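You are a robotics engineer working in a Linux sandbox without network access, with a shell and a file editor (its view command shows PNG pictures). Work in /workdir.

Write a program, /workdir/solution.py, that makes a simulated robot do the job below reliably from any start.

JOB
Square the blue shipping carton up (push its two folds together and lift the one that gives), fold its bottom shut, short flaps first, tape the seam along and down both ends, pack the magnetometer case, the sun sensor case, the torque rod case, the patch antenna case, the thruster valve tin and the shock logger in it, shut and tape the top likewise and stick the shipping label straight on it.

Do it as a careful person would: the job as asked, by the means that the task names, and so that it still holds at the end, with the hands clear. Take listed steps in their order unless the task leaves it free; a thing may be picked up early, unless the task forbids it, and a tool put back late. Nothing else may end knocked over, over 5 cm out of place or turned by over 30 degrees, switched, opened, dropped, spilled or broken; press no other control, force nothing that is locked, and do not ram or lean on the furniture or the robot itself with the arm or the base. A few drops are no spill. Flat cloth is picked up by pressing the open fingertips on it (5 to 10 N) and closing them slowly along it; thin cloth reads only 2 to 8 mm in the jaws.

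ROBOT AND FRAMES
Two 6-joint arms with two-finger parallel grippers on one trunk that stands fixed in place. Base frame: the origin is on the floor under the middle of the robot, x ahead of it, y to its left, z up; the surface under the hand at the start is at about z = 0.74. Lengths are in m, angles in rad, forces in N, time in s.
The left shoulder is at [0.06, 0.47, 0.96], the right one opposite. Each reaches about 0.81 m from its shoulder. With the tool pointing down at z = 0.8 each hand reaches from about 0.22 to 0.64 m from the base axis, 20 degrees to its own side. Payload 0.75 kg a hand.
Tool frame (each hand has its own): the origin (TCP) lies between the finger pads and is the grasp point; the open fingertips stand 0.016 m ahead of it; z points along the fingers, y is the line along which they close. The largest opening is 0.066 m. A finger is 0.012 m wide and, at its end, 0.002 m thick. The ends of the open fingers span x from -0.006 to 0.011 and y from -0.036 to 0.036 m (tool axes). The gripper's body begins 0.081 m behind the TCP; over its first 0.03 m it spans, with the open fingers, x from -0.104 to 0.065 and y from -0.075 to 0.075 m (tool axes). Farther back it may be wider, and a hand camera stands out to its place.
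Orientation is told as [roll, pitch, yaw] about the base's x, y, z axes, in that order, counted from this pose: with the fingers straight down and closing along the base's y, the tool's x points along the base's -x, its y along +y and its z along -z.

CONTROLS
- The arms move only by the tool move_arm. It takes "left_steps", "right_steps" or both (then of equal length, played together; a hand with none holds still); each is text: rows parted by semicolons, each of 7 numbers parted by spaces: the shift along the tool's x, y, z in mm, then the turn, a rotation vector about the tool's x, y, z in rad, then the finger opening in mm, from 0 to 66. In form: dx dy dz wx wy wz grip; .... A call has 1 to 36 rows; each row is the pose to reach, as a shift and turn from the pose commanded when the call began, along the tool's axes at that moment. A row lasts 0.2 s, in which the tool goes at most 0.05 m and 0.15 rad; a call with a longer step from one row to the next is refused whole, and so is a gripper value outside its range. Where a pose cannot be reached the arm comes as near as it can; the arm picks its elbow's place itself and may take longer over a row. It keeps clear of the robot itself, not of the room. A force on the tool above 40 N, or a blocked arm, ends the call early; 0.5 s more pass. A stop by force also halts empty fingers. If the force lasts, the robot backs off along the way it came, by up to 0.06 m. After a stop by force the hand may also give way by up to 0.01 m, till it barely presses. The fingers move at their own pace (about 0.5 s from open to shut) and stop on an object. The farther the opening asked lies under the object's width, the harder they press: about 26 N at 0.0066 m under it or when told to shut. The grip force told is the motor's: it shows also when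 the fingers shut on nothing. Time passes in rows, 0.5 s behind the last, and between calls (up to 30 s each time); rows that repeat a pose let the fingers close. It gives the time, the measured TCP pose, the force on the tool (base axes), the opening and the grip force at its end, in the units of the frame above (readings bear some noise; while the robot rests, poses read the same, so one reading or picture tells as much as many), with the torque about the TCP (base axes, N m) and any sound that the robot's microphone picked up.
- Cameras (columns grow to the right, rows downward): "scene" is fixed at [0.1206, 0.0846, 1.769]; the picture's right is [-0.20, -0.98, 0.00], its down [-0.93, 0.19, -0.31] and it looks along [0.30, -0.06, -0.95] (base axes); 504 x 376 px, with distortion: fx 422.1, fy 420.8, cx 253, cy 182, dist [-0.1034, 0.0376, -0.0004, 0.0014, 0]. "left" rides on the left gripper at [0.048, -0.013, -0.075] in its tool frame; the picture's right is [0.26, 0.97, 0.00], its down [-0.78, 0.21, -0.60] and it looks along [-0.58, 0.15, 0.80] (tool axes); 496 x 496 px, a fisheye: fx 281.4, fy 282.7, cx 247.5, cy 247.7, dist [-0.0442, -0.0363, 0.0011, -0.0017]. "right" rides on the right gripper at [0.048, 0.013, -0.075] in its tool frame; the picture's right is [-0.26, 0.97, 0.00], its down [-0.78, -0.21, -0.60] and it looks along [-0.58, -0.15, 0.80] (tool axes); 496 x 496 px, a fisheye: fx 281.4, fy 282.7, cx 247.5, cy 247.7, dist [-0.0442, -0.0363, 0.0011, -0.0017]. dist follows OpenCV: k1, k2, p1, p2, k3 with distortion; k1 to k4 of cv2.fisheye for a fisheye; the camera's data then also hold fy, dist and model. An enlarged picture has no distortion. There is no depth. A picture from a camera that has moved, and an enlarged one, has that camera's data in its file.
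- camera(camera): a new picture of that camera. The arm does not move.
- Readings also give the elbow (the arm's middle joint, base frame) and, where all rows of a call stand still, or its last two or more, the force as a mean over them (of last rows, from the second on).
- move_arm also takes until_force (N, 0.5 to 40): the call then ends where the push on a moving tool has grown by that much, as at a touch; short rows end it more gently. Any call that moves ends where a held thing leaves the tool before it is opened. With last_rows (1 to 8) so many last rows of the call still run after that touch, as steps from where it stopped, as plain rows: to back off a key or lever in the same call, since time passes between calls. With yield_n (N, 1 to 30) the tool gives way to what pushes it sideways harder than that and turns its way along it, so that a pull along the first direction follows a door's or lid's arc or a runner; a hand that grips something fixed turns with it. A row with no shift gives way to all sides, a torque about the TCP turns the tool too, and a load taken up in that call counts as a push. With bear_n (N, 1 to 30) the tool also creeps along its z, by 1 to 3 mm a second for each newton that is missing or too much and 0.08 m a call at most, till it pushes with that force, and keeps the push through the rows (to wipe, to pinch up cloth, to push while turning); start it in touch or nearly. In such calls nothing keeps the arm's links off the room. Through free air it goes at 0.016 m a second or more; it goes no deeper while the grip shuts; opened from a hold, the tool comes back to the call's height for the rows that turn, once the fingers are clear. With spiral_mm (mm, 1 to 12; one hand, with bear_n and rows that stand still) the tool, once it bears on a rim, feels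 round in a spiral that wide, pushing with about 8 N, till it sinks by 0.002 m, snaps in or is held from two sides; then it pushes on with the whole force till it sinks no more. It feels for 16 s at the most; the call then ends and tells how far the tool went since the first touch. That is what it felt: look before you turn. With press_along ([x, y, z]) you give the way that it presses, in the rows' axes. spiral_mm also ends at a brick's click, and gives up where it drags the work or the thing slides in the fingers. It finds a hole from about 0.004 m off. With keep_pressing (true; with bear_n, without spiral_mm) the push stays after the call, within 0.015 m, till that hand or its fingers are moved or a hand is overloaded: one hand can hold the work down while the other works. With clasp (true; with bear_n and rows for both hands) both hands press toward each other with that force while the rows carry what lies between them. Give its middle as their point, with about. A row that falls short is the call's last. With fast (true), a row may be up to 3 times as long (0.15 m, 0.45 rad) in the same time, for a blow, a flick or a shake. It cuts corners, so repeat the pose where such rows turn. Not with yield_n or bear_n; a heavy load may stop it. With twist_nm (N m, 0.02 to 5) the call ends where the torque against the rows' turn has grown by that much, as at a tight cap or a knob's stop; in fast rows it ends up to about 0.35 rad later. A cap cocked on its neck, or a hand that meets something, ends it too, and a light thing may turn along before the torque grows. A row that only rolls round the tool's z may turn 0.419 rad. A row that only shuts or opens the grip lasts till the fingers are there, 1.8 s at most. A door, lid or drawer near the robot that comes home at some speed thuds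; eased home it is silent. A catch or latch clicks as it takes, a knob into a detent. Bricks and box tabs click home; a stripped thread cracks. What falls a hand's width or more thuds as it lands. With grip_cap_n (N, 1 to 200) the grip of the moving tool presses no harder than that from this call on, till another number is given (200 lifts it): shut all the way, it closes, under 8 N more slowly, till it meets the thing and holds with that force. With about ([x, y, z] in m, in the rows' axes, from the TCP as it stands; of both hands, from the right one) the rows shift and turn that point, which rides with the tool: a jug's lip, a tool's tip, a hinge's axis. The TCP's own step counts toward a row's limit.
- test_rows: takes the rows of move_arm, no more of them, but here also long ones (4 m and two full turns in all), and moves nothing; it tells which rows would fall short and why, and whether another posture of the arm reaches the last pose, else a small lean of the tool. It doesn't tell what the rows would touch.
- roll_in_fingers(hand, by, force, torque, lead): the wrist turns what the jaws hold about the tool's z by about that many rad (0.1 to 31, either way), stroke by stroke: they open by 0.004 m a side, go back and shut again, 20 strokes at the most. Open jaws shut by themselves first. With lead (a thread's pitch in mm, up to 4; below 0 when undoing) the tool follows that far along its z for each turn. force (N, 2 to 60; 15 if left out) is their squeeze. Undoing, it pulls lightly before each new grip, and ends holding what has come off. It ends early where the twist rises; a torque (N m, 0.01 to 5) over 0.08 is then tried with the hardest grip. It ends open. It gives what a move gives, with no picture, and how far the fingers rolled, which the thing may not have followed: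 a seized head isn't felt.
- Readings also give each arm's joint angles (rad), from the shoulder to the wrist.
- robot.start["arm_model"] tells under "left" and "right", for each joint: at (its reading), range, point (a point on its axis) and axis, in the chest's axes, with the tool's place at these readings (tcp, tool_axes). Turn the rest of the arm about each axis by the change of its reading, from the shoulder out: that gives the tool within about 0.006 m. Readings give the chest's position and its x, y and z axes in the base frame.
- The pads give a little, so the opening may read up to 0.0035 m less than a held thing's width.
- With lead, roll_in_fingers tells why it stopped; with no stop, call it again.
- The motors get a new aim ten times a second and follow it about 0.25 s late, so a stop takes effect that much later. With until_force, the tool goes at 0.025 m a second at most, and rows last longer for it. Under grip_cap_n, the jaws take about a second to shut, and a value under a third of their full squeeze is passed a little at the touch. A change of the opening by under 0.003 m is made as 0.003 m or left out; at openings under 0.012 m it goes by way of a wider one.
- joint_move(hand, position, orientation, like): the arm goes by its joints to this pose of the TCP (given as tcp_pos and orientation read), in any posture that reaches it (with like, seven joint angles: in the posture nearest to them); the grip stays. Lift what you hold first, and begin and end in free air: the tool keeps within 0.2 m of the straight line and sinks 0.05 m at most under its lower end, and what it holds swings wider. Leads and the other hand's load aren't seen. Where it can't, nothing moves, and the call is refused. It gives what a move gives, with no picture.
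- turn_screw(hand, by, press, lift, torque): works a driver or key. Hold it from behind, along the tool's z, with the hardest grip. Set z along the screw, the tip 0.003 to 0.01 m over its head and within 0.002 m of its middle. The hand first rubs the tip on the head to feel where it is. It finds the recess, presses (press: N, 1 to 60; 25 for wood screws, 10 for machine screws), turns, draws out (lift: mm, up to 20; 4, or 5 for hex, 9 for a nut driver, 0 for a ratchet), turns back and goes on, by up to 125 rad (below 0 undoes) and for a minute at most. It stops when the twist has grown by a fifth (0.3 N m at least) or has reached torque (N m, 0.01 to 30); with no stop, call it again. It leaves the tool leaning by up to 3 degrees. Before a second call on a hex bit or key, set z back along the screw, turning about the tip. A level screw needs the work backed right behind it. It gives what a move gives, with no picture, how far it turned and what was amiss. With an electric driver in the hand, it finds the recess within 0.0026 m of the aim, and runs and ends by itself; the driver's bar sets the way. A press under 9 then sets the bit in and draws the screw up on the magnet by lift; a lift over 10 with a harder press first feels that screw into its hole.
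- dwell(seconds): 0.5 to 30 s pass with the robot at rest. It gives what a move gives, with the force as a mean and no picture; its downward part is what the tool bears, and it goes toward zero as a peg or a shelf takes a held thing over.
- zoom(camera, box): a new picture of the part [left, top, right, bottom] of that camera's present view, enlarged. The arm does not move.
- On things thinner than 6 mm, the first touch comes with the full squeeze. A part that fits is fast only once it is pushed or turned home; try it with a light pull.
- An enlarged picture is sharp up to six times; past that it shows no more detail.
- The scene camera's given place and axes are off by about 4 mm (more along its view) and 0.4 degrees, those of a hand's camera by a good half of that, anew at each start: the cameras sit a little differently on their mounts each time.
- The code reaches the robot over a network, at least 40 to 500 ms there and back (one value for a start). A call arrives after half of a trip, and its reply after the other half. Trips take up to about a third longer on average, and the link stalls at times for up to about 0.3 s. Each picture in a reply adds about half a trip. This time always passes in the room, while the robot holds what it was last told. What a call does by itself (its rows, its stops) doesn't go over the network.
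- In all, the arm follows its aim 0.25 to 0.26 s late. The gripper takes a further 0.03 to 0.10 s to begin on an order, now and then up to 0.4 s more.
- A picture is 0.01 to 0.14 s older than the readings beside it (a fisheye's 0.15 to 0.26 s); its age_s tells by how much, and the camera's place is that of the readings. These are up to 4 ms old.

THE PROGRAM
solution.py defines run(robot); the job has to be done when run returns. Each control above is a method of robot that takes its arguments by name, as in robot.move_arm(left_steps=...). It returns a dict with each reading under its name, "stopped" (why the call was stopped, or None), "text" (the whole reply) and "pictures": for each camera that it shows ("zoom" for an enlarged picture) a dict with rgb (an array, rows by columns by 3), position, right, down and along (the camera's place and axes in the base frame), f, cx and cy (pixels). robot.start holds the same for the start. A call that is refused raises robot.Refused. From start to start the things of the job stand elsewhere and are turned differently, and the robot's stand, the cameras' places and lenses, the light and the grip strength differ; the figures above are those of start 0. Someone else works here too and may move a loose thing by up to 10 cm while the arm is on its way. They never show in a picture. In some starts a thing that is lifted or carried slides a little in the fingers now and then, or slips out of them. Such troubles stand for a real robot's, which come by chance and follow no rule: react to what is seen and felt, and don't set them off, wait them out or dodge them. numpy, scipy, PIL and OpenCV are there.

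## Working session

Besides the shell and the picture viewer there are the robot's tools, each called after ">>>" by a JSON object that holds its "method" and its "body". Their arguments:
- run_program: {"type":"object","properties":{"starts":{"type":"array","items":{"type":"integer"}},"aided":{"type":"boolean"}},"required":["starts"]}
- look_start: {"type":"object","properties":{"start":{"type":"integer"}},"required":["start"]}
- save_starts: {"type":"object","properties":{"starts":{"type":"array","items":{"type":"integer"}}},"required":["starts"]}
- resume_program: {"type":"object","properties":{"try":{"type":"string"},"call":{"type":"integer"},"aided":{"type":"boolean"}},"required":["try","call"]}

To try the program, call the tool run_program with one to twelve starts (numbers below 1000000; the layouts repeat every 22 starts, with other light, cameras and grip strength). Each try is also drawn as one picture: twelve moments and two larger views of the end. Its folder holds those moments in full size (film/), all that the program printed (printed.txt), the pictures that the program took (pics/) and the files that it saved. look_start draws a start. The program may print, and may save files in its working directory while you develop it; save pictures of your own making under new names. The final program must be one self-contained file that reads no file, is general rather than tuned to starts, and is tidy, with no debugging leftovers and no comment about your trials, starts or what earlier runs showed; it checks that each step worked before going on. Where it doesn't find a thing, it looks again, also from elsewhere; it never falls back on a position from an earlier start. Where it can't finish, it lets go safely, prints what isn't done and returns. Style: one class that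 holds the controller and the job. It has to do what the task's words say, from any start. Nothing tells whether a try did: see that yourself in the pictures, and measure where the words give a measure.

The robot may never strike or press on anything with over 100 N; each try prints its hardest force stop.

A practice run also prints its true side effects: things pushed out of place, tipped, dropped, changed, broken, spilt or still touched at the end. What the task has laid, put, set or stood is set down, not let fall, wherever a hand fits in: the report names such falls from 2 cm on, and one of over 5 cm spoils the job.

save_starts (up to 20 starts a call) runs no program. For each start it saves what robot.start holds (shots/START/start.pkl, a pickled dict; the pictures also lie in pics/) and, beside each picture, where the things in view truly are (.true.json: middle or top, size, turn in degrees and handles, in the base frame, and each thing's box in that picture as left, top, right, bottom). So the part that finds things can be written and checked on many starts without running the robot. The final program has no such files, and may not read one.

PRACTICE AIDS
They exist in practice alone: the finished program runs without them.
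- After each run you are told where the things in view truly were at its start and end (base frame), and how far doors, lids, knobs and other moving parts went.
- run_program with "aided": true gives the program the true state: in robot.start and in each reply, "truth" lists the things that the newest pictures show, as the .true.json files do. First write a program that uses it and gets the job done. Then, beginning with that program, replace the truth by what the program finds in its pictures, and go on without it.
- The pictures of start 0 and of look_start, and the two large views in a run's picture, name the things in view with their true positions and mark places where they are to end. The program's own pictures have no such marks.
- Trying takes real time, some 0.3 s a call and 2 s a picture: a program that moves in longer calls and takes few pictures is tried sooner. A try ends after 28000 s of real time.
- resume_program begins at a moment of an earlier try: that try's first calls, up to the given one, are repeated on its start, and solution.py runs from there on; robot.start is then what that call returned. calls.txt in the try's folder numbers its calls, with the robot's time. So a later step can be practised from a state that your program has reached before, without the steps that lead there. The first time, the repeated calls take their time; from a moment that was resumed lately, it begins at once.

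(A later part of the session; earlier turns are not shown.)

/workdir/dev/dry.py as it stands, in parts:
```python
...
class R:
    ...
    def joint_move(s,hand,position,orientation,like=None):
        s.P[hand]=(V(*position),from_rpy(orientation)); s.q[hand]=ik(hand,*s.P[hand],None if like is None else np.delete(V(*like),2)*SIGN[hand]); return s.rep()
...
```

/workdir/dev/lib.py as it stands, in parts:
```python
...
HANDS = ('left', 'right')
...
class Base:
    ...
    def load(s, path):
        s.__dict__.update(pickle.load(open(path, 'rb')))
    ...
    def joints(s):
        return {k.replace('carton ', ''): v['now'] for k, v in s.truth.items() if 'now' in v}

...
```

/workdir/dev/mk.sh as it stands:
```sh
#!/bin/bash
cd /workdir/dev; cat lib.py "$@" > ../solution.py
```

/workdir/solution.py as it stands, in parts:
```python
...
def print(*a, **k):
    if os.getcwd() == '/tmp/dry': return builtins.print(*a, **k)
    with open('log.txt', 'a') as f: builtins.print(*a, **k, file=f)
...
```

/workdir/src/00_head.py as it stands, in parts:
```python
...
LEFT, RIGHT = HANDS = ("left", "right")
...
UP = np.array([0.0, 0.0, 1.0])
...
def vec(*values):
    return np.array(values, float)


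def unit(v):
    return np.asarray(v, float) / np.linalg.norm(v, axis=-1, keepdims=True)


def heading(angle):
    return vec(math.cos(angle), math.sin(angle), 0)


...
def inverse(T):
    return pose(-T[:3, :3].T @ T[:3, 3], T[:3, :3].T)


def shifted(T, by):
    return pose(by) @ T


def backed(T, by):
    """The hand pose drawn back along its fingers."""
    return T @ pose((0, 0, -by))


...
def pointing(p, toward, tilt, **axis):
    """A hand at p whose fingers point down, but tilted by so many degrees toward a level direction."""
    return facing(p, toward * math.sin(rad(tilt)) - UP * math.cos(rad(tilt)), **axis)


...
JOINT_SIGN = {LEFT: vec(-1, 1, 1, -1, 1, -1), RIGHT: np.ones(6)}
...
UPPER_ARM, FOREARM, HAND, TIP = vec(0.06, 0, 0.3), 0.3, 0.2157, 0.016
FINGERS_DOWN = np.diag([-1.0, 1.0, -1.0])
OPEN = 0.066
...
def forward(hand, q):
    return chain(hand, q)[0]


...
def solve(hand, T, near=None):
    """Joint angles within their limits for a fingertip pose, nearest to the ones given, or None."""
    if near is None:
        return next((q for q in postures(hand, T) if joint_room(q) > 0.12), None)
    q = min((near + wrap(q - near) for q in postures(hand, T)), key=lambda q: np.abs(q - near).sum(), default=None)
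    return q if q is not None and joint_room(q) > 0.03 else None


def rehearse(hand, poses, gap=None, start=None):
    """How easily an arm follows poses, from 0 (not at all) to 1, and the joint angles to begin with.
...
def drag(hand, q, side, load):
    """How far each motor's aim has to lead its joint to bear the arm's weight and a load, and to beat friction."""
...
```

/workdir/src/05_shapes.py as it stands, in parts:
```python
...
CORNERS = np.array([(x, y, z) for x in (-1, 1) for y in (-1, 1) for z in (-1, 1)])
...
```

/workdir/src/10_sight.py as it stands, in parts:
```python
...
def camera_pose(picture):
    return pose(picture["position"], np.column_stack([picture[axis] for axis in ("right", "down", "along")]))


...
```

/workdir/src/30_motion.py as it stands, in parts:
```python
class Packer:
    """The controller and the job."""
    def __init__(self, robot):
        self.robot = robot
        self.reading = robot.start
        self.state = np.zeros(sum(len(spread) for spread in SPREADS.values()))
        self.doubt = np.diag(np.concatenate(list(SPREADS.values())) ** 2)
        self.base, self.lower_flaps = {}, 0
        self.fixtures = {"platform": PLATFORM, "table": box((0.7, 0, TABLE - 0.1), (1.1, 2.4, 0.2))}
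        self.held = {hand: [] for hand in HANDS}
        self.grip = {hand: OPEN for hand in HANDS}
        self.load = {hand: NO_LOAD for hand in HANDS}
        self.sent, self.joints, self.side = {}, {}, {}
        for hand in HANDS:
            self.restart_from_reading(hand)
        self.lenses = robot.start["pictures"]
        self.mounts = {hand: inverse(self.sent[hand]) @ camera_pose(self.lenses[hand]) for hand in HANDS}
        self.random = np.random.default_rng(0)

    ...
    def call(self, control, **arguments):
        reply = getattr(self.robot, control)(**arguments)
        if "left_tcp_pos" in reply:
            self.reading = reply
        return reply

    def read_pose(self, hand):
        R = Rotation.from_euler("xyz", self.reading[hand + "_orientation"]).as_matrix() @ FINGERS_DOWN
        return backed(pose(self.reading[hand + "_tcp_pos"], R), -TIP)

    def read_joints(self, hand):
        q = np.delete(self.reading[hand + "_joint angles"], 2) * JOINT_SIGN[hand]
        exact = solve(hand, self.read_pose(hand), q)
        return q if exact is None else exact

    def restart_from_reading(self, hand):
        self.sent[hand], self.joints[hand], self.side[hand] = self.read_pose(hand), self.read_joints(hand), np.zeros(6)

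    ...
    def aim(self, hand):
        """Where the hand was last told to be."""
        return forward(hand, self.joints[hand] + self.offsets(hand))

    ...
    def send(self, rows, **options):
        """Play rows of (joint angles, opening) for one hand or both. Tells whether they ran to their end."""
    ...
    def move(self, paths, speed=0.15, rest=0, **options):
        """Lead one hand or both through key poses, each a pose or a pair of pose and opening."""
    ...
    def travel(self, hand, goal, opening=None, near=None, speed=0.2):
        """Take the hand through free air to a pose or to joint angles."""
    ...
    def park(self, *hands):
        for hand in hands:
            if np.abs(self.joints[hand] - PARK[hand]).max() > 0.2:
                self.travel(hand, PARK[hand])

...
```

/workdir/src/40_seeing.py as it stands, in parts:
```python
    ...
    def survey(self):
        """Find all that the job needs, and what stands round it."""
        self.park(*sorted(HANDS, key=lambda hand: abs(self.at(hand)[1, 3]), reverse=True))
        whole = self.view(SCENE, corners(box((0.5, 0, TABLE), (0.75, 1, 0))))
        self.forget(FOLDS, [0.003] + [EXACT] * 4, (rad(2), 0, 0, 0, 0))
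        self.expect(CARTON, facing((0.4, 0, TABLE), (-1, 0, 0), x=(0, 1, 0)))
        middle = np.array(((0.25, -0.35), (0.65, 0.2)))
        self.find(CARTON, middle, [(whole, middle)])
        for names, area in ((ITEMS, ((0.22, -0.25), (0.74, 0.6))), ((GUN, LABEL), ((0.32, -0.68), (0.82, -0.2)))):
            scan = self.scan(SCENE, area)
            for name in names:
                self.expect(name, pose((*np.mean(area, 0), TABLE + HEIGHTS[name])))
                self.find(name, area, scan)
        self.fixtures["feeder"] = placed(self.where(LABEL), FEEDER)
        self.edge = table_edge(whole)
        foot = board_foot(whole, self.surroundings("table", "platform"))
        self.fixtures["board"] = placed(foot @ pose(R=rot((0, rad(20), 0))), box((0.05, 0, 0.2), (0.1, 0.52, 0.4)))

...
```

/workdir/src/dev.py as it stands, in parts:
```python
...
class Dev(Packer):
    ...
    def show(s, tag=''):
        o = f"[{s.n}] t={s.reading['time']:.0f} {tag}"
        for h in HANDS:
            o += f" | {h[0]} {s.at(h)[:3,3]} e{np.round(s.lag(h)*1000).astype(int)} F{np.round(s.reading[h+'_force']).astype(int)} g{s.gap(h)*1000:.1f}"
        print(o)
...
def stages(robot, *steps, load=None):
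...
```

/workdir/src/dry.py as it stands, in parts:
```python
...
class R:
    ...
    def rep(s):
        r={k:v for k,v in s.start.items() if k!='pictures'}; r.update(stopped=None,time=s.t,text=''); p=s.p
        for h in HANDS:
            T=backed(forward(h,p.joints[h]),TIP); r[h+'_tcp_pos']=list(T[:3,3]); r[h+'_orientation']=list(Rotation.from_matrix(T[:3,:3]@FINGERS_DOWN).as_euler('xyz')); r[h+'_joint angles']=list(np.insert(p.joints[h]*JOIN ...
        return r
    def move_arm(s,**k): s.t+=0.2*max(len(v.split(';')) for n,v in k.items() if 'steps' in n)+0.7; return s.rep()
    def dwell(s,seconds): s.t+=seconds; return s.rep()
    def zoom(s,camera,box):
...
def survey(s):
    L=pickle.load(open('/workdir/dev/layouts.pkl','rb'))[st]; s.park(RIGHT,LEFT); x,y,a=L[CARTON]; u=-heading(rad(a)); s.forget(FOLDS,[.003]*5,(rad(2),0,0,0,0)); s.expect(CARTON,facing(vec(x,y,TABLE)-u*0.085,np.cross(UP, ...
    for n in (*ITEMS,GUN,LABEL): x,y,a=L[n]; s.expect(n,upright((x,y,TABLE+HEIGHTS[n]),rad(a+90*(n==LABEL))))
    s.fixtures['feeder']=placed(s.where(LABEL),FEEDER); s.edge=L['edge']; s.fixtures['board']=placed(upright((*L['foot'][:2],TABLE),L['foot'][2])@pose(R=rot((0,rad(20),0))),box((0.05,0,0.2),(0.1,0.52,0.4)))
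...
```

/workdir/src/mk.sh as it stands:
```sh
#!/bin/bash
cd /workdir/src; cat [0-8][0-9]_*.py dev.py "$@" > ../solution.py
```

```bash
cd /workdir/runs; cut -c1-170 055_start5/log.txt | sed -n '/== square_up/,$p' | head -40; cut -c1-170 055_start9/log.txt | sed -n '/== square_up/,$p' | head -30; grep -c . 055_start0/log.txt; head -20 055_start0/log.txt | cut -c1-150
```

```text
== square_up
  easiest reach the folds (0, 18) {'left': array([-0.7,  0.4,  2. , -0.4,  0.6, -0.4])}
  easiest reach the folds (0, 25) {'right': array([ 0.3,  0.3,  2.2,  0.7,  0.6, -0.3])}
  [45] fit carton left 1.02 [ 0.365 -0.059  0.74 ] 92.1 [2. 0. 0. 0. 0.] [-0.   0.1 -0.   2.5  0.1  1.1]
  [47] fit carton right 0.97 [ 0.365 -0.058  0.74 ] 91.8 [2. 0. 0. 0. 0.] [ 1.8 -0.4  0.1 -3.7 -3.4  0.8]
[48] t=81 mv | l [0.361 0.158 0.741] e[ 3 -3  6] F[-3  3  3] g0.0 | r [ 0.375 -0.27   0.747] e[4 7 8] F[-4  0  2] g0.0
[49] t=82 mv | l [0.367 0.15  0.741] e[ 8 14  6] F[-11  28  16] g0.0 | r [ 0.381 -0.263  0.746] e[ 10 -11   7] F[-10 -26  15] g0.0
[50] t=88 STOP stopped in row 23 (right hand): the arm was blocked; the commanded pose is now the measured one | l [0.368 0.151 0.741] e[ 8 33  6] F[-2  1  5] g0.0 | r [ 
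[50] t=88 mv | l [0.368 0.151 0.741] e[0 0 0] F[-2  1  5] g0.0 | r [ 0.406 -0.244  0.875] e[0 0 0] F[4 2 0] g0.0
[51] t=94 mv | l [0.368 0.151 0.741] e[0 0 0] F[-2  0  0] g0.0 | r [ 0.372 -0.29   0.919] e[0 0 6] F[5 2 0] g0.0
  [54] fit carton right 0.45 [ 0.38  -0.025  0.74 ] 95.0 [38.  0.  0.  0.  0.] [ 1.9 -0.4  0.1 -3.5 -3.4  1.1]
  [54] fit carton right 0.62 [ 0.381 -0.058  0.74 ] 95.3 [36. -0.  0. -1.  0.] [ 1.9 -0.3  0.3 -3.5 -3.3  1. ]
  [54] fit carton right 0.98 [ 0.383 -0.057  0.74 ] 95.1 [2. 0. 0. 0. 0.] [ 1.9 -0.4  0.1 -3.4 -3.5  1.1]
  easiest reach the folds (0, 10) {'left': array([-0.7,  0.4,  1.9, -0.2,  0.7, -0.7])}
  easiest reach the folds (0, 18) {'right': array([ 0.4,  0.4,  2. ,  0.5,  0.7, -0.1])}
  [58] fit carton left 0.98 [ 0.382 -0.058  0.74 ] 95.7 [2. 0. 0. 0. 0.] [ 0.1  0.1 -0.   2.7  0.   1.2]
  [60] fit carton right 1.00 [ 0.382 -0.057  0.74 ] 95.3 [ 2. -0.  0.  0.  0.] [ 1.9 -0.3  0.1 -3.6 -3.3  1. ]
[61] t=109 mv | l [0.361 0.157 0.742] e[ 0 -3  7] F[-1  1  1] g0.0 | r [ 0.405 -0.272  0.748] e[3 3 7] F[-1  0  2] g0.0
[62] t=111 mv | l [0.371 0.148 0.743] e[ 7 16  8] F[-13  30  18] g0.0 | r [ 0.412 -0.264  0.747] e[ 13 -17   8] F[ -8 -26  12] g0.0
[63] t=116 STOP stopped in row 24 (right hand): the arm was blocked; the commanded pose is now the measured one | l [0.372 0.15  0.741] e[ 7 33  6] F[-3  2  1] g0.0 | r [
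[63] t=116 mv | l [0.372 0.15  0.741] e[0 0 0] F[-3  2  1] g0.0 | r [ 0.434 -0.241  0.883] e[0 0 0] F[4 3 1] g0.0
[64] t=123 mv | l [0.373 0.148 0.742] e[ 1 -2  1] F[0 1 0] g0.0 | r [ 0.401 -0.29   0.918] e[-2 -1  5] F[ 3  1 -1] g0.0
  [67] fit carton right 0.60 [ 0.396 -0.059  0.74 ] 97.6 [46.  0.  0. -0.  0.] [ 2.  -0.2  0.2 -3.2 -3.2  1.2]
  [67] fit carton right 0.63 [ 0.397 -0.052  0.74 ] 97.6 [32.  0.  0.  0.  0.] [ 1.9 -0.3  0.1 -3.4 -3.3  1.1]
  [67] fit carton right 1.00 [ 0.4   -0.059  0.74 ] 98.3 [3. 0. 0. 0. 0.] [ 1.9 -0.4  0.1 -3.5 -3.4  1.1]
  easiest reach the folds (0, 18) {'left': array([-0.7,  0.4,  1.9, -0.4,  0.6, -0.5])}
  easiest reach the folds (0, 18) {'right': array([ 0.3,  0.5,  1.9,  0.4,  0.8, -0.1])}
  [71] fit carton left 1.02 [ 0.4   -0.059  0.74 ] 98.8 [2. 0. 0. 0. 0.] [0.  0.  0.  2.7 0.1 1.2]
  [73] fit carton right 1.02 [ 0.399 -0.058  0.74 ] 98.5 [ 2. -0.  0.  0. -0.] [ 1.9 -0.3  0.1 -3.6 -3.3  0.9]
[74] t=138 mv | l [0.371 0.152 0.743] e[ 4 -6  8] F[-3  4  2] g0.0 | r [ 0.433 -0.273  0.747] e[1 1 7] F[-3 -2  2] g0.0
[75] t=140 STOP stopped in row 6 (left hand): the force on the tool passed its limit at 40 N (the readings are from  | l [0.381 0.142 0.743] e[ 9 15  8] F[-2  1  6] g0.0 
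[75] t=140 mv | l [0.381 0.142 0.743] e[0 0 0] F[-2  1  6] g0.0 | r [ 0.446 -0.267  0.748] e[0 0 0] F[2 0 0] g0.0
[76] t=146 STOP stopped in row 30 (left hand): the force on the tool passed its limit at 42 N (the readings are from | l [0.391 0.107 0.778] e[17 -9 43] F[ 0 -1  5] g0.0 
[76] t=146 mv | l [0.391 0.107 0.778] e[0 0 0] F[ 0 -1  5] g0.0 | r [ 0.41  -0.118  0.906] e[0 0 0] F[6 5 2] g0.0
[77] t=151 mv | l [0.391 0.107 0.777] e[1 0 0] F[0 1 0] g0.0 | r [ 0.435 -0.285  0.929] e[ 2  1 16] F[ 0 -1 -4] g0.0
  [80] fit carton right 0.50 [ 0.415 -0.048  0.74 ] 100.1 [44. -0.  0.  2. -0.] [ 2.  -0.7 -0.3 -3.4 -3.9  1.2]
  [80] fit carton right 0.99 [ 0.418 -0.09   0.74 ] 101.0 [38.  0. -0. -0.  0.] [ 2.  -0.4  0.  -3.5 -3.5  1.1]
[82] t=165 mv | l [0.394 0.109 0.781] e[4 2 3] F[1 2 0] g0.0 | r [ 0.424 -0.105  0.905] e[ 3  1 20] F[-5 -5  2] g38.4
[83] t=167 mv | l [0.366 0.225 0.882] e[-2  0  5] F[ 3  0 -3] g0.0 | r [ 0.423 -0.103  0.905] e[ 3  3 20] F[-4 -2  1] g38.2
[85] t=175 mv | l [0.148 0.611 1.046] e[-2  0  3] F[ 1  1 -2] g0.0 | r [ 0.409 -0.023  0.873] e[ 3  6 27] F[-5 -4  1] g45.2
== square_up
  easiest reach the folds (0, 18) {'left': array([-1. ,  0.5,  1.8, -0.2,  0.6, -1.1])}
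  easiest reach the folds (0.035, 10) {'right': array([ 0.2,  0.3,  2.1,  0.2,  0.8, -0.3])}
  [45] fit carton left 0.98 [ 0.374 -0.158  0.74 ] 107.2 [2. 0. 0. 0. 0.] [ 0.3 -0.2  0.5 -0.9 -1.4 -4.1]
  [47] fit carton right 1.00 [ 0.374 -0.157  0.74 ] 106.7 [2. 0. 0. 0. 0.] [ 0.2  0.  -0.1 -0.  -1.4 -0.3]
[48] t=87 mv | l [0.311 0.048 0.743] e[ 0 -4  8] F[-2  5  2] g0.0 | r [ 0.401 -0.37   0.743] e[-2  6  3] F[-2  0  2] g0.0
[49] t=89 STOP stopped in row 5 (left hand): the force on the tool passed its limit at 40 N (the readings are from  | l [0.319 0.04  0.742] e[ 1 11  7] F[-1  0  4] g0.0 |
[49] t=89 mv | l [0.319 0.04  0.742] e[0 0 0] F[-1  0  4] g0.0 | r [ 0.403 -0.368  0.742] e[0 0 0] F[2 0 0] g0.0
[50] t=94 STOP stopped in row 23 (right hand): the arm was blocked (hand on something outside); the commanded pose  | l [0.32  0.042 0.741] e[5 5 6] F[-2  4  1] g0.0 | r 
[50] t=94 mv | l [0.32  0.042 0.741] e[0 0 0] F[-2  4  1] g0.0 | r [ 0.406 -0.342  0.882] e[0 0 0] F[3 1 2] g0.0
[51] t=101 mv | l [0.321 0.04  0.742] e[ 1 -2  1] F[-2  2  1] g0.0 | r [ 0.401 -0.365  0.918] e[ 2 -2  5] F[ 0  0 -3] g0.0
  [54] fit carton right 0.54 [ 0.375 -0.136  0.74 ] 106.7 [47.  0.  0.  0. -0.] [ 0.3 -0.  -0.2  0.2 -1.5 -0.1]
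  [54] fit carton right 0.54 [ 0.375 -0.136  0.74 ] 106.7 [47.  0.  0.  0. -0.] [ 0.3 -0.  -0.2  0.2 -1.5 -0.1]
  [54] fit carton right 1.00 [ 0.382 -0.155  0.74 ] 107.0 [3. 0. 0. 0. 0.] [ 0.3 -0.1 -0.2  0.2 -1.6 -0.1]
  easiest reach the folds (0, 18) {'left': array([-1. ,  0.5,  1.8, -0.2,  0.6, -1.1])}
  easiest reach the folds (-0.035, 10) {'right': array([ 0.2,  0.5,  1.7,  0.2,  0.9, -0.2])}
  [58] fit carton left 1.00 [ 0.381 -0.157  0.74 ] 107.8 [3. 0. 0. 0. 0.] [ 0.3 -0.3  0.7 -1.  -1.6 -4.1]
  [60] fit carton right 0.98 [ 0.382 -0.156  0.74 ] 107.6 [ 3. -0.  0.  0.  0.] [ 0.3  0.  -0.1 -0.1 -1.4 -0.5]
[61] t=116 mv | l [0.317 0.046 0.744] e[ 1 -6  9] F[-2  5  2] g0.0 | r [ 0.481 -0.355  0.745] e[ 0 -1  4] F[-2  0  2] g0.0
[62] t=118 mv | l [0.327 0.02  0.747] e[ 3 -6 12] F[-4  8  6] g0.0 | r [ 0.479 -0.335  0.746] e[ 6 -8  5] F[ 6 -4 -3] g0.0
[63] t=124 STOP stopped in row 29 (right hand): the arm was blocked; the commanded pose is now the measured one | l [0.328 0.028 0.757] e[ 7 -8 22] F[0 2 0] g0.0 | r [ 0.
[63] t=124 mv | l [0.328 0.028 0.757] e[0 0 0] F[0 2 0] g0.0 | r [ 0.481 -0.294  0.901] e[0 0 0] F[4 2 1] g0.0
[64] t=130 mv | l [0.328 0.028 0.757] e[ 1 -1  0] F[0 1 1] g0.0 | r [ 0.477 -0.342  0.925] e[ 0 -1 12] F[-1  1 -3] g0.0
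  [67] fit carton right 0.52 [ 0.377 -0.125  0.74 ] 109.8 [47. -0.  0.  0. -0.] [ 0.3  0.1 -0.   0.1 -1.4 -0.3]
  [67] fit carton right 0.55 [ 0.377 -0.125  0.74 ] 109.8 [47. -0.  0.  0. -0.] [ 0.3  0.1 -0.1  0.1 -1.4 -0.3]
  [67] fit carton right 1.01 [ 0.386 -0.138  0.74 ] 109.9 [ 3. -0.  0. -0.  0.] [ 0.3 -0.1 -0.2  0.2 -1.6 -0.2]
  easiest reach the folds (0, 18) {'left': array([-1. ,  0.5,  1.8, -0.2,  0.5, -1.2])}
  easiest reach the folds (0, 10) {'right': array([ 0.2,  0.5,  1.8,  0.2,  0.9, -0.3])}
  [71] fit carton left 1.00 [ 0.384 -0.14   0.74 ] 110.7 [ 3. -0.  0. -0.  0.] [ 0.4 -0.4  0.7 -1.  -1.6 -4. ]
  [73] fit carton right 0.96 [ 0.384 -0.14   0.74 ] 110.1 [ 3. -0.  0.  0.  0.] [ 0.3  0.  -0.2 -0.  -1.5 -0.4]
99
== survey
  [4] fit carton scene 0.98 [ 0.383 -0.109  0.74 ] 84.1 [2. 0. 0. 0. 0.] 
  [7] fit magnetometer scene 0.48 [0.533 0.228 0.754] 139.0  
  [8] fit magnetometer scene 0.23 [0.504 0.192 0.754] 138.8  
  [9] fit magnetometer scene 0.15 [0.504 0.274 0.754] 48.8  
  [10] fit magnetometer scene 0.15 [0.504 0.176 0.754] 48.7  
  [17] fit magnetometer scene 0.47 [0.525 0.233 0.754] 138.5  
  [18] fit magnetometer scene 0.24 [0.505 0.192 0.754] 138.9  
  [19] fit magnetometer scene 0.17 [0.484 0.252 0.754] 48.8  
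  [20] fit magnetometer scene 0.20 [0.482 0.269 0.754] 138.9  
  [27] fit magnetometer scene 0.49 [0.525 0.233 0.754] 139.0  
  [28] fit magnetometer scene 0.48 [0.524 0.233 0.754] 138.6  
  [29] fit magnetometer scene 0.24 [0.505 0.193 0.754] 138.5  
  [30] fit magnetometer scene 0.23 [0.539 0.245 0.754] 48.5  
  [57] fit magnetometer left 0.96 [0.557 0.235 0.754] 138.2  [-0.2 -0.8 -0.5  0.9  0.2  0.4]
  [58] fit sun scene 0.91 [0.586 0.076 0.753] 86.1  
  [59] fit torque scene 0.81 [0.403 0.356 0.754] 157.0  
  [60] fit patch scene 0.28 [0.7   0.126 0.751] 74.7  
  [61] fit patch scene 0.91 [0.443 0.156 0.751] 99.4  
  [62] fit thruster scene 0.93 [0.305 0.317 0.756] -0.0  
```

```bash
cd /workdir; sed -n '176,262p' runs/048_start2/solution.py | cut -c1-170; cat dev/fit1.py | cut -c1-250; grep -h "e\[" runs/04[0-8]_start2/printed.txt | cut -c1-140 | head -24
```

```text
    """The controller and the job."""

    def __init__(self, robot):
        self.robot = robot
        self.reading = robot.start
        self.calibration = np.zeros(len(PRIOR))
        self.doubt = np.diag(PRIOR ** 2)
        self.grip = {hand: OPEN for hand in HANDS}
        self.load = {hand: NO_LOAD for hand in HANDS}
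        self.sent, self.joints, self.side = {}, {}, {}
        for hand in HANDS:
            self.restart_from_reading(hand)

    # ------------------------------------------------------------ moving

    def call(self, control, **arguments):
        reply = getattr(self.robot, control)(**arguments)
        if "left_tcp_pos" in reply:
            self.reading = reply
        return reply

    def read_pose(self, hand):
        R = Rotation.from_euler("xyz", self.reading[hand + "_orientation"]).as_matrix() @ FINGERS_DOWN
        return backed(pose(self.reading[hand + "_tcp_pos"], R), -TIP)

    def read_joints(self, hand):
        q = np.delete(self.reading[hand + "_joint angles"], 2) * JOINT_SIGN[hand]
        exact = solve(hand, self.read_pose(hand), q)
        return q if exact is None else exact

    def restart_from_reading(self, hand):
        self.sent[hand], self.joints[hand], self.side[hand] = self.read_pose(hand), self.read_joints(hand), np.zeros(6)

    def offsets(self, hand):
        return self.calibration[OFFSETS[hand]]

    def at(self, hand):
        """Where the hand truly is."""
        return forward(hand, self.read_joints(hand) + self.offsets(hand))

    def aim(self, hand):
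        """Where the hand was last told to be."""
        return forward(hand, self.joints[hand] + self.offsets(hand))

    def lag(self, hand):
        """How far something holds the fingertips off their aim."""
        return self.at(hand)[:3, 3] - self.aim(hand)[:3, 3]

    def gap(self, hand):
        return self.reading[hand + "_finger_gap"]

    def send(self, rows, **options):
        """Play rows of (joint angles, opening) for one hand or both. Tells whether they ran to their end."""
        aims = {}
        for hand in rows:
            aims[hand] = [(self.sent[hand], self.grip[hand])]
            for q, opening in rows[hand]:
                self.side[hand] = np.clip(self.side[hand] + (q - self.joints[hand]) / 0.0015, -1, 1)
                self.joints[hand], self.grip[hand] = q, opening
                aims[hand].append((forward(hand, q + drag(hand, q, self.side[hand], self.load[hand])), opening))
        fine = {hand: [] for hand in rows}
        for i in range(len(aims[hand]) - 1):
            steps = [apart(backed(a[i][0], TIP), backed(a[i + 1][0], TIP)) for a in aims.values()]
            parts = 1 + int((np.array(steps) / (0.048, 0.145)).max())
            for hand, a in aims.items():
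                fine[hand] += [(blend(a[i][0], a[i + 1][0], (k + 1) / parts), a[i + 1][1]) for k in range(parts)]
        for first in range(0, len(fine[hand]), 36):
            text = {}
            for hand in rows:
                origin, lines = inverse(backed(self.sent[hand], TIP)), []
                for T, opening in fine[hand][first:first + 36]:
                    step = origin @ backed(T, TIP)
                    numbers = [*step[:3, 3] * 1000, *rotvec(step[:3, :3]), min(opening, OPEN) * 1000]
                    lines.append(" ".join(f"{n:.5f}" for n in numbers))
                    self.sent[hand] = T
                text[hand + "_steps"] = "; ".join(lines)
            if self.call("move_arm", **text, **options)["stopped"]:
                for hand in rows:
                    self.restart_from_reading(hand)
                return False
        return True

    def move(self, paths, speed=0.15, rest=0, **options):
        """Lead one hand or both through key poses, each a pose or a pair of pose and opening."""
        keys = {}
        for hand, path in paths.items():
            keys[hand] = [(self.aim(hand), self.grip[hand])]
exec(open('lib.py').read())
import glob,sys
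L=pickle.load(open(sys.argv[1],'rb'))
for h in HANDS:
    X=[];E=[];prev=None;pc=None;F=[]
    for l in L:
        q=qread(l['r'],h); qc=ik(h,*l['cmd'][h],near=q)
        p=V(*l['r'][h+'_tcp_pos']); R=from_rpy(l['r'][h+'_orientation'])
        F.append(np.r_[p-fk(h,q)[0],logr(R@fk(h,q)[1].T)])
        q=ik(h,p,R,near=q)
        if prev is not None and l['tag']!='dwell':
            el,wr,p,R,ax=chain(h,q); g=V(0,0,-1)
            o=[SHOULDER[h],SHOULDER[h],el,wr,wr,wr]
            X.append([[np.clip((q-prev)[j]/0.01,-1,1), np.cross(p-R[:,2]*0.1-o[j],g)@ax[j], np.cross(R[:,0],g)@ax[j], 1] for j in range(6)]); E.append(q-qc)
        prev=q
    X=np.array(X);E=np.array(E)
    print(h,'fk err',np.mean(F,0)*1000,np.std(F,0)*1000)
    for j in range(6):
        c,*_=np.linalg.lstsq(X[:,j],E[:,j],rcond=None); print(j,c*1000,'rms',E[:,j].std()*1000,'->',(E[:,j]-X[:,j]@c).std()*1000)
[204] t=341  | l [0.342 0.001 0.932] e[3 0 9] F[ 3 -1 11] g65.9 | r [ 0.542 -0.117  1.063] e[ 0  0 -3] F[ 9  4 -3] g21.7
[205] t=342  | l [0.342 0.001 0.932] e[3 0 9] F[ 3 -1 10] g65.9 | r [ 0.539 -0.114  1.062] e[ 2  0 -4] F[ 7  4 -3] g21.7
[206] t=343  | l [0.342 0.001 0.932] e[3 0 9] F[ 2  0 11] g65.9 | r [ 0.536 -0.112  1.063] e[ 4 -2 -3] F[10  3 -3] g21.7
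[207] t=344  | l [0.342 0.001 0.932] e[3 0 9] F[ 3  0 11] g65.9 | r [ 0.532 -0.11   1.062] e[ 5 -4 -3] F[11  2 -3] g21.7
[208] t=346  | l [0.342 0.001 0.932] e[3 0 9] F[ 2 -1 11] g65.9 | r [ 0.534 -0.111  1.103] e[ 5 -2 -2] F[ 0 -1 -8] g21.7
[210] t=351  | l [0.342 0.001 0.932] e[3 0 9] F[ 4  0 10] g65.9 | r [ 0.49  -0.084  1.133] e[ 0 -2 12] F[6 4 4] g21.7
[212] t=354  | l [0.342 0.001 0.932] e[3 0 9] F[ 2 -1 11] g65.9 | r [ 0.433 -0.045  1.133] e[ 1 -2 12] F[5 5 4] g21.7
[217] t=363  | l [0.423 0.01  0.933] e[ 0 -3 19] F[ 2  3 18] g40.4 | r [ 0.432 -0.045  1.132] e[-1 -2 12] F[ 3  2 -2] g21.7
[218] t=367  | l [0.423 0.009 0.933] e[-1 -3 19] F[ 2  3 18] g40.1 | r [0.322 0.032 1.13 ] e[0 1 8] F[-2 -6 -4] g21.7
[222] t=377  | l [0.423 0.009 0.933] e[-1 -3 19] F[ 0  3 16] g40.0 | r [0.197 0.115 1.032] e[-2  1 -2] F[-1  2 -2] g21.7
[224] t=379  | l [0.423 0.009 0.933] e[-1 -3 19] F[ 0  4 17] g40.0 | r [0.218 0.101 1.05 ] e[-2  1 -1] F[-1  9 -3] g21.7
[225] t=381  | l [0.423 0.009 0.933] e[-1 -3 19] F[ 0  4 17] g39.9 | r [0.238 0.086 1.066] e[-6  2  2] F[-2 10 -2] g21.7
[226] t=383  | l [0.423 0.009 0.933] e[-1 -3 19] F[ 1  4 17] g39.9 | r [0.261 0.071 1.078] e[-8  4  7] F[-2  9  0] g21.7
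[226] t=383  | l [0.423 0.009 0.933] e[-1 -3 19] F[ 1  4 17] g39.9 | r [0.261 0.071 1.078] e[-8  4  7] F[-2  9  0] g21.7
[228] t=385  | l [0.423 0.009 0.933] e[-1 -3 19] F[ 0  4 17] g40.0 | r [0.225 0.099 1.072] e[0 2 2] F[ 0 -8 -6] g21.7
[216] t=362  | l [0.424 0.011 0.933] e[ 0 -2 14] F[ 1  1 17] g40.7 | r [ 0.432 -0.045  1.133] e[-1 -2 12] F[3 2 0] g21.7
[217] t=366  | l [0.423 0.011 0.933] e[ 0 -2 14] F[ 1  1 16] g40.5 | r [0.321 0.031 1.131] e[0 1 8] F[-1 -6 -3] g21.7
[221] t=376  | l [0.423 0.011 0.933] e[ 0 -2 14] F[ 0  2 14] g40.3 | r [0.197 0.112 1.032] e[-3  1 -2] F[-2  2 -2] g21.7
[223] t=378  | l [0.423 0.01  0.933] e[ 0 -2 14] F[-1  2 14] g40.3 | r [0.217 0.099 1.051] e[-4  2  0] F[-2 10 -2] g21.7
[224] t=380  | l [0.423 0.01  0.933] e[ 0 -2 14] F[-5  4 11] g40.1 | r [0.237 0.084 1.068] e[-7  2  4] F[-2  9 -1] g21.7
[225] t=382  | l [0.424 0.01  0.933] e[ 0 -2 14] F[-4  4 11] g40.1 | r [0.221 0.099 1.065] e[0 2 1] F[ 0 -8 -6] g21.7
[226] t=386  | l [0.424 0.01  0.933] e[ 0 -2 14] F[-3  3 11] g40.1 | r [0.145 0.147 1.033] e[-2  0  0] F[  2 -10  -6] g21.7
[230] t=390  | l [0.423 0.011 0.933] e[ 0 -2 14] F[-4  3 11] g40.1 | r [0.197 0.114 1.056] e[-2  1 -2] F[-1 10 -4] g21.7
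[231] t=391  | l [0.423 0.011 0.933] e[ 0 -2 14] F[-2  2 12] g40.1 | r [0.198 0.112 1.057] e[-5  3 -2] F[-3 10 -3] g21.7
```

```bash
cd /workdir; grep -n "joint_move" -r dev src runs/048_start2/solution.py | cut -c1-260; cat dev/e3.py | cut -c1-260; head -30 runs/055_start3/calls.txt | cut -c1-200; ls runs/055_start3 | head -50 | tr '\n' ' '; python3 - <<'E'
import pickle,numpy as np
for st in range(0,20,2):
    S=pickle.load(open(f'/workdir/shots/{st}/start.pkl','rb')); print(st,S['left_tcp_pos'],S['left_orientation'],S['right_tcp_pos'],S['right_orientation'])
print(S.keys())
E
```

```text
dev/dry.py:34:    def joint_move(s,hand,position,orientation,like=None):
dev/lib.py:88:        r = s.call('joint_move', hand=h, position=[float(v) for v in p], orientation=[float(v) for v in to_rpy(R)], **k)
def run(robot):
    s = Base(robot)
    def shot(name,h):
        p,R=s.pose(h); pic=s.view(name,p-R[:,2]*0.09,0.15)
        im=pic['rgb'].copy(); im=(255*(im/255.)**0.5).astype(np.uint8)
        im=cv2.resize(im,None,fx=2,fy=2)
        for a in np.arange(-0.2,0.03,0.02):
          for b in np.arange(-0.16,0.17,0.02):
            ax=0 if abs(R[2,0])<0.5 else 1
            u=project(pic,p+R[:,2]*a+R[:,ax]*b)[0]*2+0.5
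            cv2.circle(im,(int(u[0]),int(u[1])),4 if abs(a)<1e-6 and abs(b)<1e-6 else 1,(255,0,0),-1)
        Image.fromarray(im).save(name+'.png')
    P=V(0.42,0.0,1.05); z=unit(V(0.6,1,0)); 
    s.jm('left',(0.3,0.5,1.05),DOWN)
    d=unit(P-s.scene['position']); z=unit(z-d*(z@d))
    s.jm('right',P,frame(z,x=d)); s.show(); shot('a','right')
    s.jm('right',P,frame(z,y=d)); s.show(); shot('b','right')
    s.go(right=s.cmd['right'],grips={'right':0},hold=2); s.show()
    s.jm('right',P,frame(z,x=d)); s.show(); shot('c','right')
    s.snap('right','d')
1 4.5 s move_arm
2 9.9 s move_arm
3 10.0 s zoom
4 10.4 s zoom
5 10.7 s zoom
6 10.7 s zoom
7 11.2 s zoom
8 11.7 s zoom
9 12.3 s zoom
10 12.8 s zoom
11 13.2 s zoom
12 13.8 s zoom
13 14.1 s zoom
14 14.9 s zoom
15 15.4 s zoom
16 22.3 s move_arm
17 23.3 s dwell
18 23.4 s zoom
19 26.6 s move_arm
20 27.7 s dwell
21 27.7 s zoom
22 30.2 s move_arm
23 31.2 s dwell
24 31.3 s zoom
25 34.9 s move_arm
26 36.0 s dwell
27 36.0 s zoom
28 42.0 s move_arm
29 46.9 s move_arm
30 47.9 s dwell
cal.pkl calls.txt f0004_carton.png f0007_magnetometer.png f0008_sun.png f0009_torque.png f0010_patch.png f0011_thruster.png f0012_shock.png f0014_tape.png f0015_shipping.png f0018_carton.png f0021_carton.png f0024_carton.png f0027_carton.png f0031_carton.png f0034_carton.png f0037_carton.png f0040_carton.png f0045_carton.png f0047_carton.png f0055_carton.png f0059_carton.png f0061_carton.png f0068_carton.png f0072_carton.png f0074_carton.png f0081_carton.png f0085_carton.png f0087_carton.png f0094_carton.png film film.png log.txt pics printed.txt solution.py 0 [0.4205, 0.2359, 0.9868] [0.009, 0.01, -0.002] [0.2804, -0.0722, 1.0785] [-0.011, 0.004, 0.0]
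2 [0.4127, 0.3642, 1.0594] [0.003, 0.01, 0.0] [0.2872, -0.0394, 1.0559] [-0.01, 0.005, 0.003]
4 [0.3405, 0.2437, 1.0793] [0.008, 0.005, -0.001] [0.3501, -0.0522, 1.0329] [-0.012, 0.009, 0.001]
6 [0.356, 0.3316, 1.0679] [0.006, 0.011, -0.002] [0.2893, -0.0049, 0.996] [-0.012, 0.005, -0.002]
8 [0.3502, 0.2284, 0.9937] [0.009, 0.007, -0.002] [0.2822, -0.0662, 1.0487] [-0.012, 0.005, 0.0]
10 [0.3905, 0.1489, 0.9699] [0.01, 0.011, -0.002] [0.3139, -0.1645, 1.0776] [-0.005, 0.007, 0.002]
12 [0.4802, 0.3288, 0.971] [0.004, 0.014, -0.002] [0.2854, -0.0534, 1.0764] [-0.012, 0.007, 0.0]
14 [0.4177, 0.2986, 1.0098] [0.004, 0.007, 0.0] [0.2816, -0.0697, 1.0404] [-0.009, 0.005, 0.002]
16 [0.3391, 0.1019, 1.0301] [0.009, 0.007, -0.002] [0.3729, -0.1887, 0.9741] [-0.008, 0.009, 0.002]
18 [0.3562, 0.2195, 1.0638] [0.007, 0.009, -0.002] [0.2835, -0.0627, 1.0749] [-0.012, 0.005, 0.002]
dict_keys(['stopped', 'text', 'time', 'left_tcp_pos', 'left_orientation', 'left_force', 'left_ft_torque', 'left_finger_gap', 'left_grip_force', 'left_joint angles', 'left_elbow', 'right_tcp_pos', 'right_orientation', 'right_force', 'right_ft_torque', 'right_finger_gap', 'right_grip_force', 'right_joint angles', 'right_elbow', 'chest position', 'chest axes', 'pictures', 'arm_model'])
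```

```bash
cd /workdir; cat dev/e4.py dev/e5.py dev/e6.py | cut -c1-250; sed -n '84,92p' dev/lib.py | cut -c1-200; ls runs/055_start5/film runs/055_start9/film; grep -h "STOP" runs/055_start5/log.txt | cut -c1-220
```

```text
def run(robot):
    s = Base(robot); s.load('/workdir/runs/016_start2/c3.pkl')
    c=s.truth['carton']; C=V(*c['centre']); C[2]=0.74; a=rad(c['yaw']); ex=V(math.cos(a),math.sin(a),0); ey=np.cross(UP,ex)
    def T(t): return frame(ex*math.sin(rad(t))-UP*math.cos(rad(t)), y=-ex)
    H=C+ex*0.12; H[2]=0.7435
    def corner(t,r): return H+r*(ex*math.cos(rad(t))+UP*math.sin(rad(t)))
    def rep(name=None): s.view(name,C+UP*0.05,0.24); c=s.truth['carton']; print(s.last['time'],c['centre'],c['tilt'],s.joints()['right wall']); return max(s.joints()['right wall'],0)
    def N(t,r,back=0,d=0.025):
        R=T(-max(15,min(55,(180-t)/2))); return (*at(corner(t,r)+R[:,2]*(d*math.cos(rad(t/2))-back),R), 2000*d*math.sin(rad(t/2)))
    for i,wait in enumerate([20,0,20]):
        s.play({'right':[N(t,0.158) for t in range(103,136,4)]}); rep()
        if wait: s.call('dwell',seconds=wait); s.show()
        s.play({'right':[N(t,0.17) for t in range(135,90,-4)]+[N(t,0.18) for t in range(90,70,-4)]}); s.go(right=N(72,0.18,0.04)[:2]); t0=rep()
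        s.call('dwell',seconds=10); t0=rep()
        if i==0: s.save('c4')
        s.go(right=N(t0,0.17)[:2],step=0.01)
        s.play({'right':[N(t,0.158) for t in range(int(t0),104,4)]+[N(104,0.158)]})
def run(robot):
    s = Base(robot)
    s.go(right=((0.25,-0.2,1.1),DOWN))
    p=s.view('a',V(0.44,-0.34,0.77),0.17); g=s.truth['red tape gun']; print(g)
    a=rad(g['yaw']); gx=V(math.cos(a),math.sin(a),0); gy=np.cross(UP,gx); G=V(*g['centre'])
    Image.fromarray(ortho(p,G,gx,0.794,0.18,0.1)).save('b.png')
    H=G-gx*0.058-gy*0.018; R=frame(-UP,x=-gx)
    s.go(right=(H+UP*0.2,R)); s.go(right=(H+UP*0.06,R)); s.settle(right=(H+UP*0.06,R)); s.snap('right','c')
    s.go(right=(s.cmd['right'][0]-UP*0.062,R),step=0.02); s.settle(right=(H,R)); s.show()
    s.go(right=s.cmd['right'],grips={'right':0},hold=4); s.show(); print(s.last['right_grip_force'])
    s.snap('right','d'); print(s.truth['red tape gun'])
    s.go(right=(H+UP*0.1,R),step=0.015); s.show(); s.snap('right','e'); print(s.truth['red tape gun'],s.last['right_ft_torque'])
    s.go(right=(H+UP*0.3,R),step=0.03); s.show(); s.snap('right','f'); print(s.truth['red tape gun'],s.last['right_ft_torque'])
    s.save('g1')
def camat(h, P, d, along, up):
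    g = 1 if h == 'right' else -1
    a = unit([-0.575, -0.154 * g, 0.803]); dn = unit([-0.776, -0.208 * g, -0.595])
    a2 = unit(a * math.cos(rad(22)) - dn * math.sin(rad(22)))
    Rc = frame(a2, y=dn); Rw = frame(along, y=-np.asarray(up, float)); R = Rw @ Rc.T
    return np.asarray(P) - unit(along) * d - R @ V(0.048, 0.013 * g, -0.075), R
def run(robot):
    s = Base(robot)
    s.go(right=((0.25,-0.2,1.1),DOWN))
    p=s.view(None,V(0.44,-0.34,0.77),0.17); g=s.truth['red tape gun']; print(g)
    a=rad(g['yaw']); gx=V(math.cos(a),math.sin(a),0); gy=np.cross(UP,gx); G=V(*g['centre'])
    N=G+gx*0.115-gy*0.03; N[2]=0.79
    w=camat("right",N,0.14,-UP+gx*0.3,-gx); s.go(right=w); s.settle(right=w); s.show()
    p=s.hview('right','a',N,0.05); Image.fromarray(ortho(p,N,gx,0.79,0.06,0.06,0.00025)).save('a2.png')
    N2=G+gx*0.0; N2[2]=0.79
    w=camat('right',N2,0.25,-UP+gx*0.2,-gx); s.go(right=w); s.settle(right=w); p=s.snap('right'); Image.fromarray(ortho(p,G,gx,0.79,0.18,0.1,0.0005)).save('b.png')
    N[2]=0.77
    w=camat('right',N,0.16,-UP-gy*0.9+gx*0.3,-gx); s.go(right=w); s.settle(right=w); s.hview('right','c',N,0.06)
    w=camat('right',N,0.16,-UP+gy*0.9+gx*0.3,-gx); s.go(right=w); s.settle(right=w); s.hview('right','d',N,0.06)
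    N=G-gx*0.06; w=camat('right',N,0.18,-UP-gy*0.9,-gx); s.go(right=(w[0]+UP*0.05,w[1])); s.go(right=w); s.settle(right=w); s.hview('right','e',N,0.11)
    def jm(s, h, p, R, branch=None):
        Q = ik_all(h, p, R)
        q = Q[branch] if branch is not None else min(Q, key=lambda q: abs(q[3]) + 10 * (margin(q) < 0.05))
        k = {'like': [float(v) for v in np.insert(q * SIGN[h], 2, 0)]}
        r = s.call('joint_move', hand=h, position=[float(v) for v in p], orientation=[float(v) for v in to_rpy(R)], **k)
        s.cmd[h] = (V(*p), R) if not r['stopped'] else s.pose(h)
        return r
    def snap(s, cam, name=None, box=None):
        r = s.call('camera', camera=cam) if box is None else s.call('zoom', camera=cam, box=[int(v) for v in box])
runs/055_start5/film:
00_0s.png
01_14s.png
02_36s.png
03_49s.png
04_67s.png
05_81s.png
06_101s.png
07_116s.png
08_140s.png
09_160s.png
10_198s.png
11_219s.png

runs/055_start9/film:
00_0s.png
01_15s.png
02_40s.png
03_53s.png
04_66s.png
05_82s.png
06_94s.png
07_113s.png
08_133s.png
09_156s.png
10_189s.png
11_200s.png
[50] t=88 STOP stopped in row 23 (right hand): the arm was blocked; the commanded pose is now the measured one | l [0.368 0.151 0.741] e[ 8 33  6] F[-2  1  5] g0.0 | r [ 0.406 -0.244  0.875] e[  40 -153  -26] F[4 2 0] g0
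[63] t=116 STOP stopped in row 24 (right hand): the arm was blocked; the commanded pose is now the measured one | l [0.372 0.15  0.741] e[ 7 33  6] F[-3  2  1] g0.0 | r [ 0.434 -0.241  0.883] e[  49 -151  -18] F[4 3 1] g
[75] t=140 STOP stopped in row 6 (left hand): the force on the tool passed its limit at 40 N (the readings are from  | l [0.381 0.142 0.743] e[ 9 15  8] F[-2  1  6] g0.0 | r [ 0.446 -0.267  0.748] e[ 19 -25   9] F[2 0 0]
[76] t=146 STOP stopped in row 30 (left hand): the force on the tool passed its limit at 42 N (the readings are from | l [0.391 0.107 0.778] e[17 -9 43] F[ 0 -1  5] g0.0 | r [ 0.41  -0.118  0.906] e[  6 -29   6] F[6 5 2]
```

View /workdir/runs/055_start5/film.png

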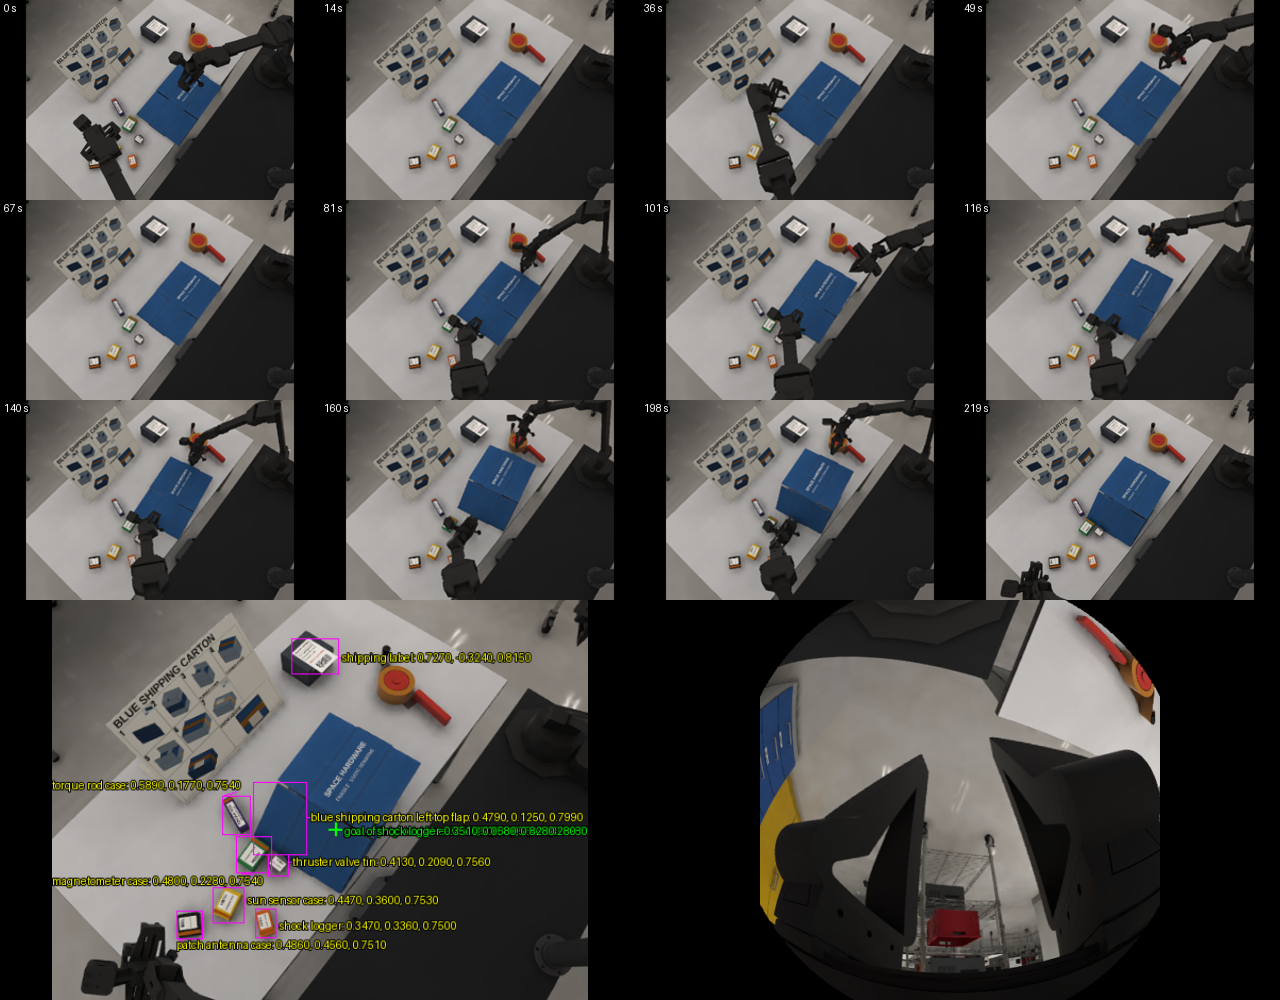

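```bash
cd /workdir/src; python3 - <<'E'
s=open('30_motion.py').read()
old=s[s.index("    def restart_from_reading"):s.index("    def offsets")]
new='''    def hold_still(self, hand):
        """Command the hand to stay where it is, so that the pose that further rows start from is known."""
        q = self.joints[hand] = self.read_joints(hand)
        self.side[hand] = np.zeros(6)
        self.sent[hand] = forward(hand, q + drag(hand, q, self.side[hand], self.load[hand]))
        T = backed(self.sent[hand], TIP)
        self.call("joint_move", hand=hand, position=T[:3, 3].tolist(), like=np.insert(q * JOINT_SIGN[hand], 2, 0).tolist(),
                  orientation=Rotation.from_matrix(T[:3, :3] @ FINGERS_DOWN).as_euler("xyz").tolist())

'''
s=s.replace(old,new)
s=s.replace('''        for hand in HANDS:
            self.restart_from_reading(hand)
        self.lenses = robot.start["pictures"]
        self.mounts = {hand: inverse(self.sent[hand]) @ camera_pose(self.lenses[hand]) for hand in HANDS}
''','''        self.lenses = robot.start["pictures"]
        self.mounts = {hand: inverse(self.read_pose(hand)) @ camera_pose(self.lenses[hand]) for hand in HANDS}
''').replace("self.restart_from_reading(hand)","self.hold_still(hand)")
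open('30_motion.py','w').write(s)
s=open('40_seeing.py').read()
s=s.replace('''        self.park(*sorted(HANDS, key=lambda hand: abs''','''        for hand in HANDS:
            self.hold_still(hand)
        self.park(*sorted(HANDS, key=lambda hand: abs''')
open('40_seeing.py','w').write(s)
s=open('dry.py').read()
s=s.replace("    def dwell(","    def joint_move(s,**k): return s.rep()\n    def dwell(").replace("[st]; s.park(RIGHT,LEFT)","[st]; s.hold_still(LEFT); s.hold_still(RIGHT); s.park(RIGHT,LEFT)")
s=s.replace("            T=backed(forward(h,p.joints[h]),TIP)","            if h not in p.joints: continue\n            T=backed(forward(h,p.joints[h]),TIP)")
open('dry.py','w').write(s)
E
cat > y1.py <<'E'
def collect(s):
    for h in HANDS: s.hold_still(h); s.show('sync')
    s.park(RIGHT, LEFT); s.show('park'); R = np.random.default_rng(1); L = []
    def log(h, tag): L.append(dict(h=h, tag=tag, want=s.joints[h].copy(), side=s.side[h].copy(), got=s.read_joints(h), cmd=solve(h, s.sent[h], s.joints[h]), F=s.reading[h + '_force']))
    for h, g in ((LEFT, 1), (RIGHT, -1)):
        for i in range(9):
            while 1:
                T = pointing(vec(R.uniform(0.28, 0.5), g * R.uniform(-0.05, 0.35), R.uniform(0.87, 1.0)), heading(-g * R.uniform(0, 1.8)), R.uniform(0, 55), x=heading(R.uniform(0, 6.3)))
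                e, q = rehearse(h, [T] + [shifted(T, c * 0.035) for c in CORNERS])
                if e > 0.3 and abs(q[3]) < 1.5: break
            s.travel(h, q); log(h, 'travel')
            for k, d in enumerate((-UP * 0.03, unit(R.normal(size=3)) * 0.03, unit(R.normal(size=3)) * 0.008, UP * 0.03)):
                Packer.move(s, {h: shifted(T if k != 2 else s.aim(h), d)}, 0.05); log(h, k)
            s.call('dwell', seconds=1.5); log(h, 'dwell'); s.show()
        s.park(h)
    pickle.dump(L, open('drag.pkl', 'wb'))
    T = pointing(vec(0.33, -0.6, 0.78), vec(1, 0, 0), 0, x=(-1, 0, 0)); s.travel(RIGHT, shifted(T, (0, 0.02, 0.05)))
    s.send({RIGHT: [(solve(RIGHT, shifted(T, (0, 0.02, 0.05 - 0.01 * k))), OPEN) for k in range(13)]}, until_force=6); s.show('after'); s.move({RIGHT: shifted(s.aim(RIGHT), UP * 0.05)})
def run(robot): stages(robot, collect)
E
./mk.sh y1.py
```

```text
(no output)
```

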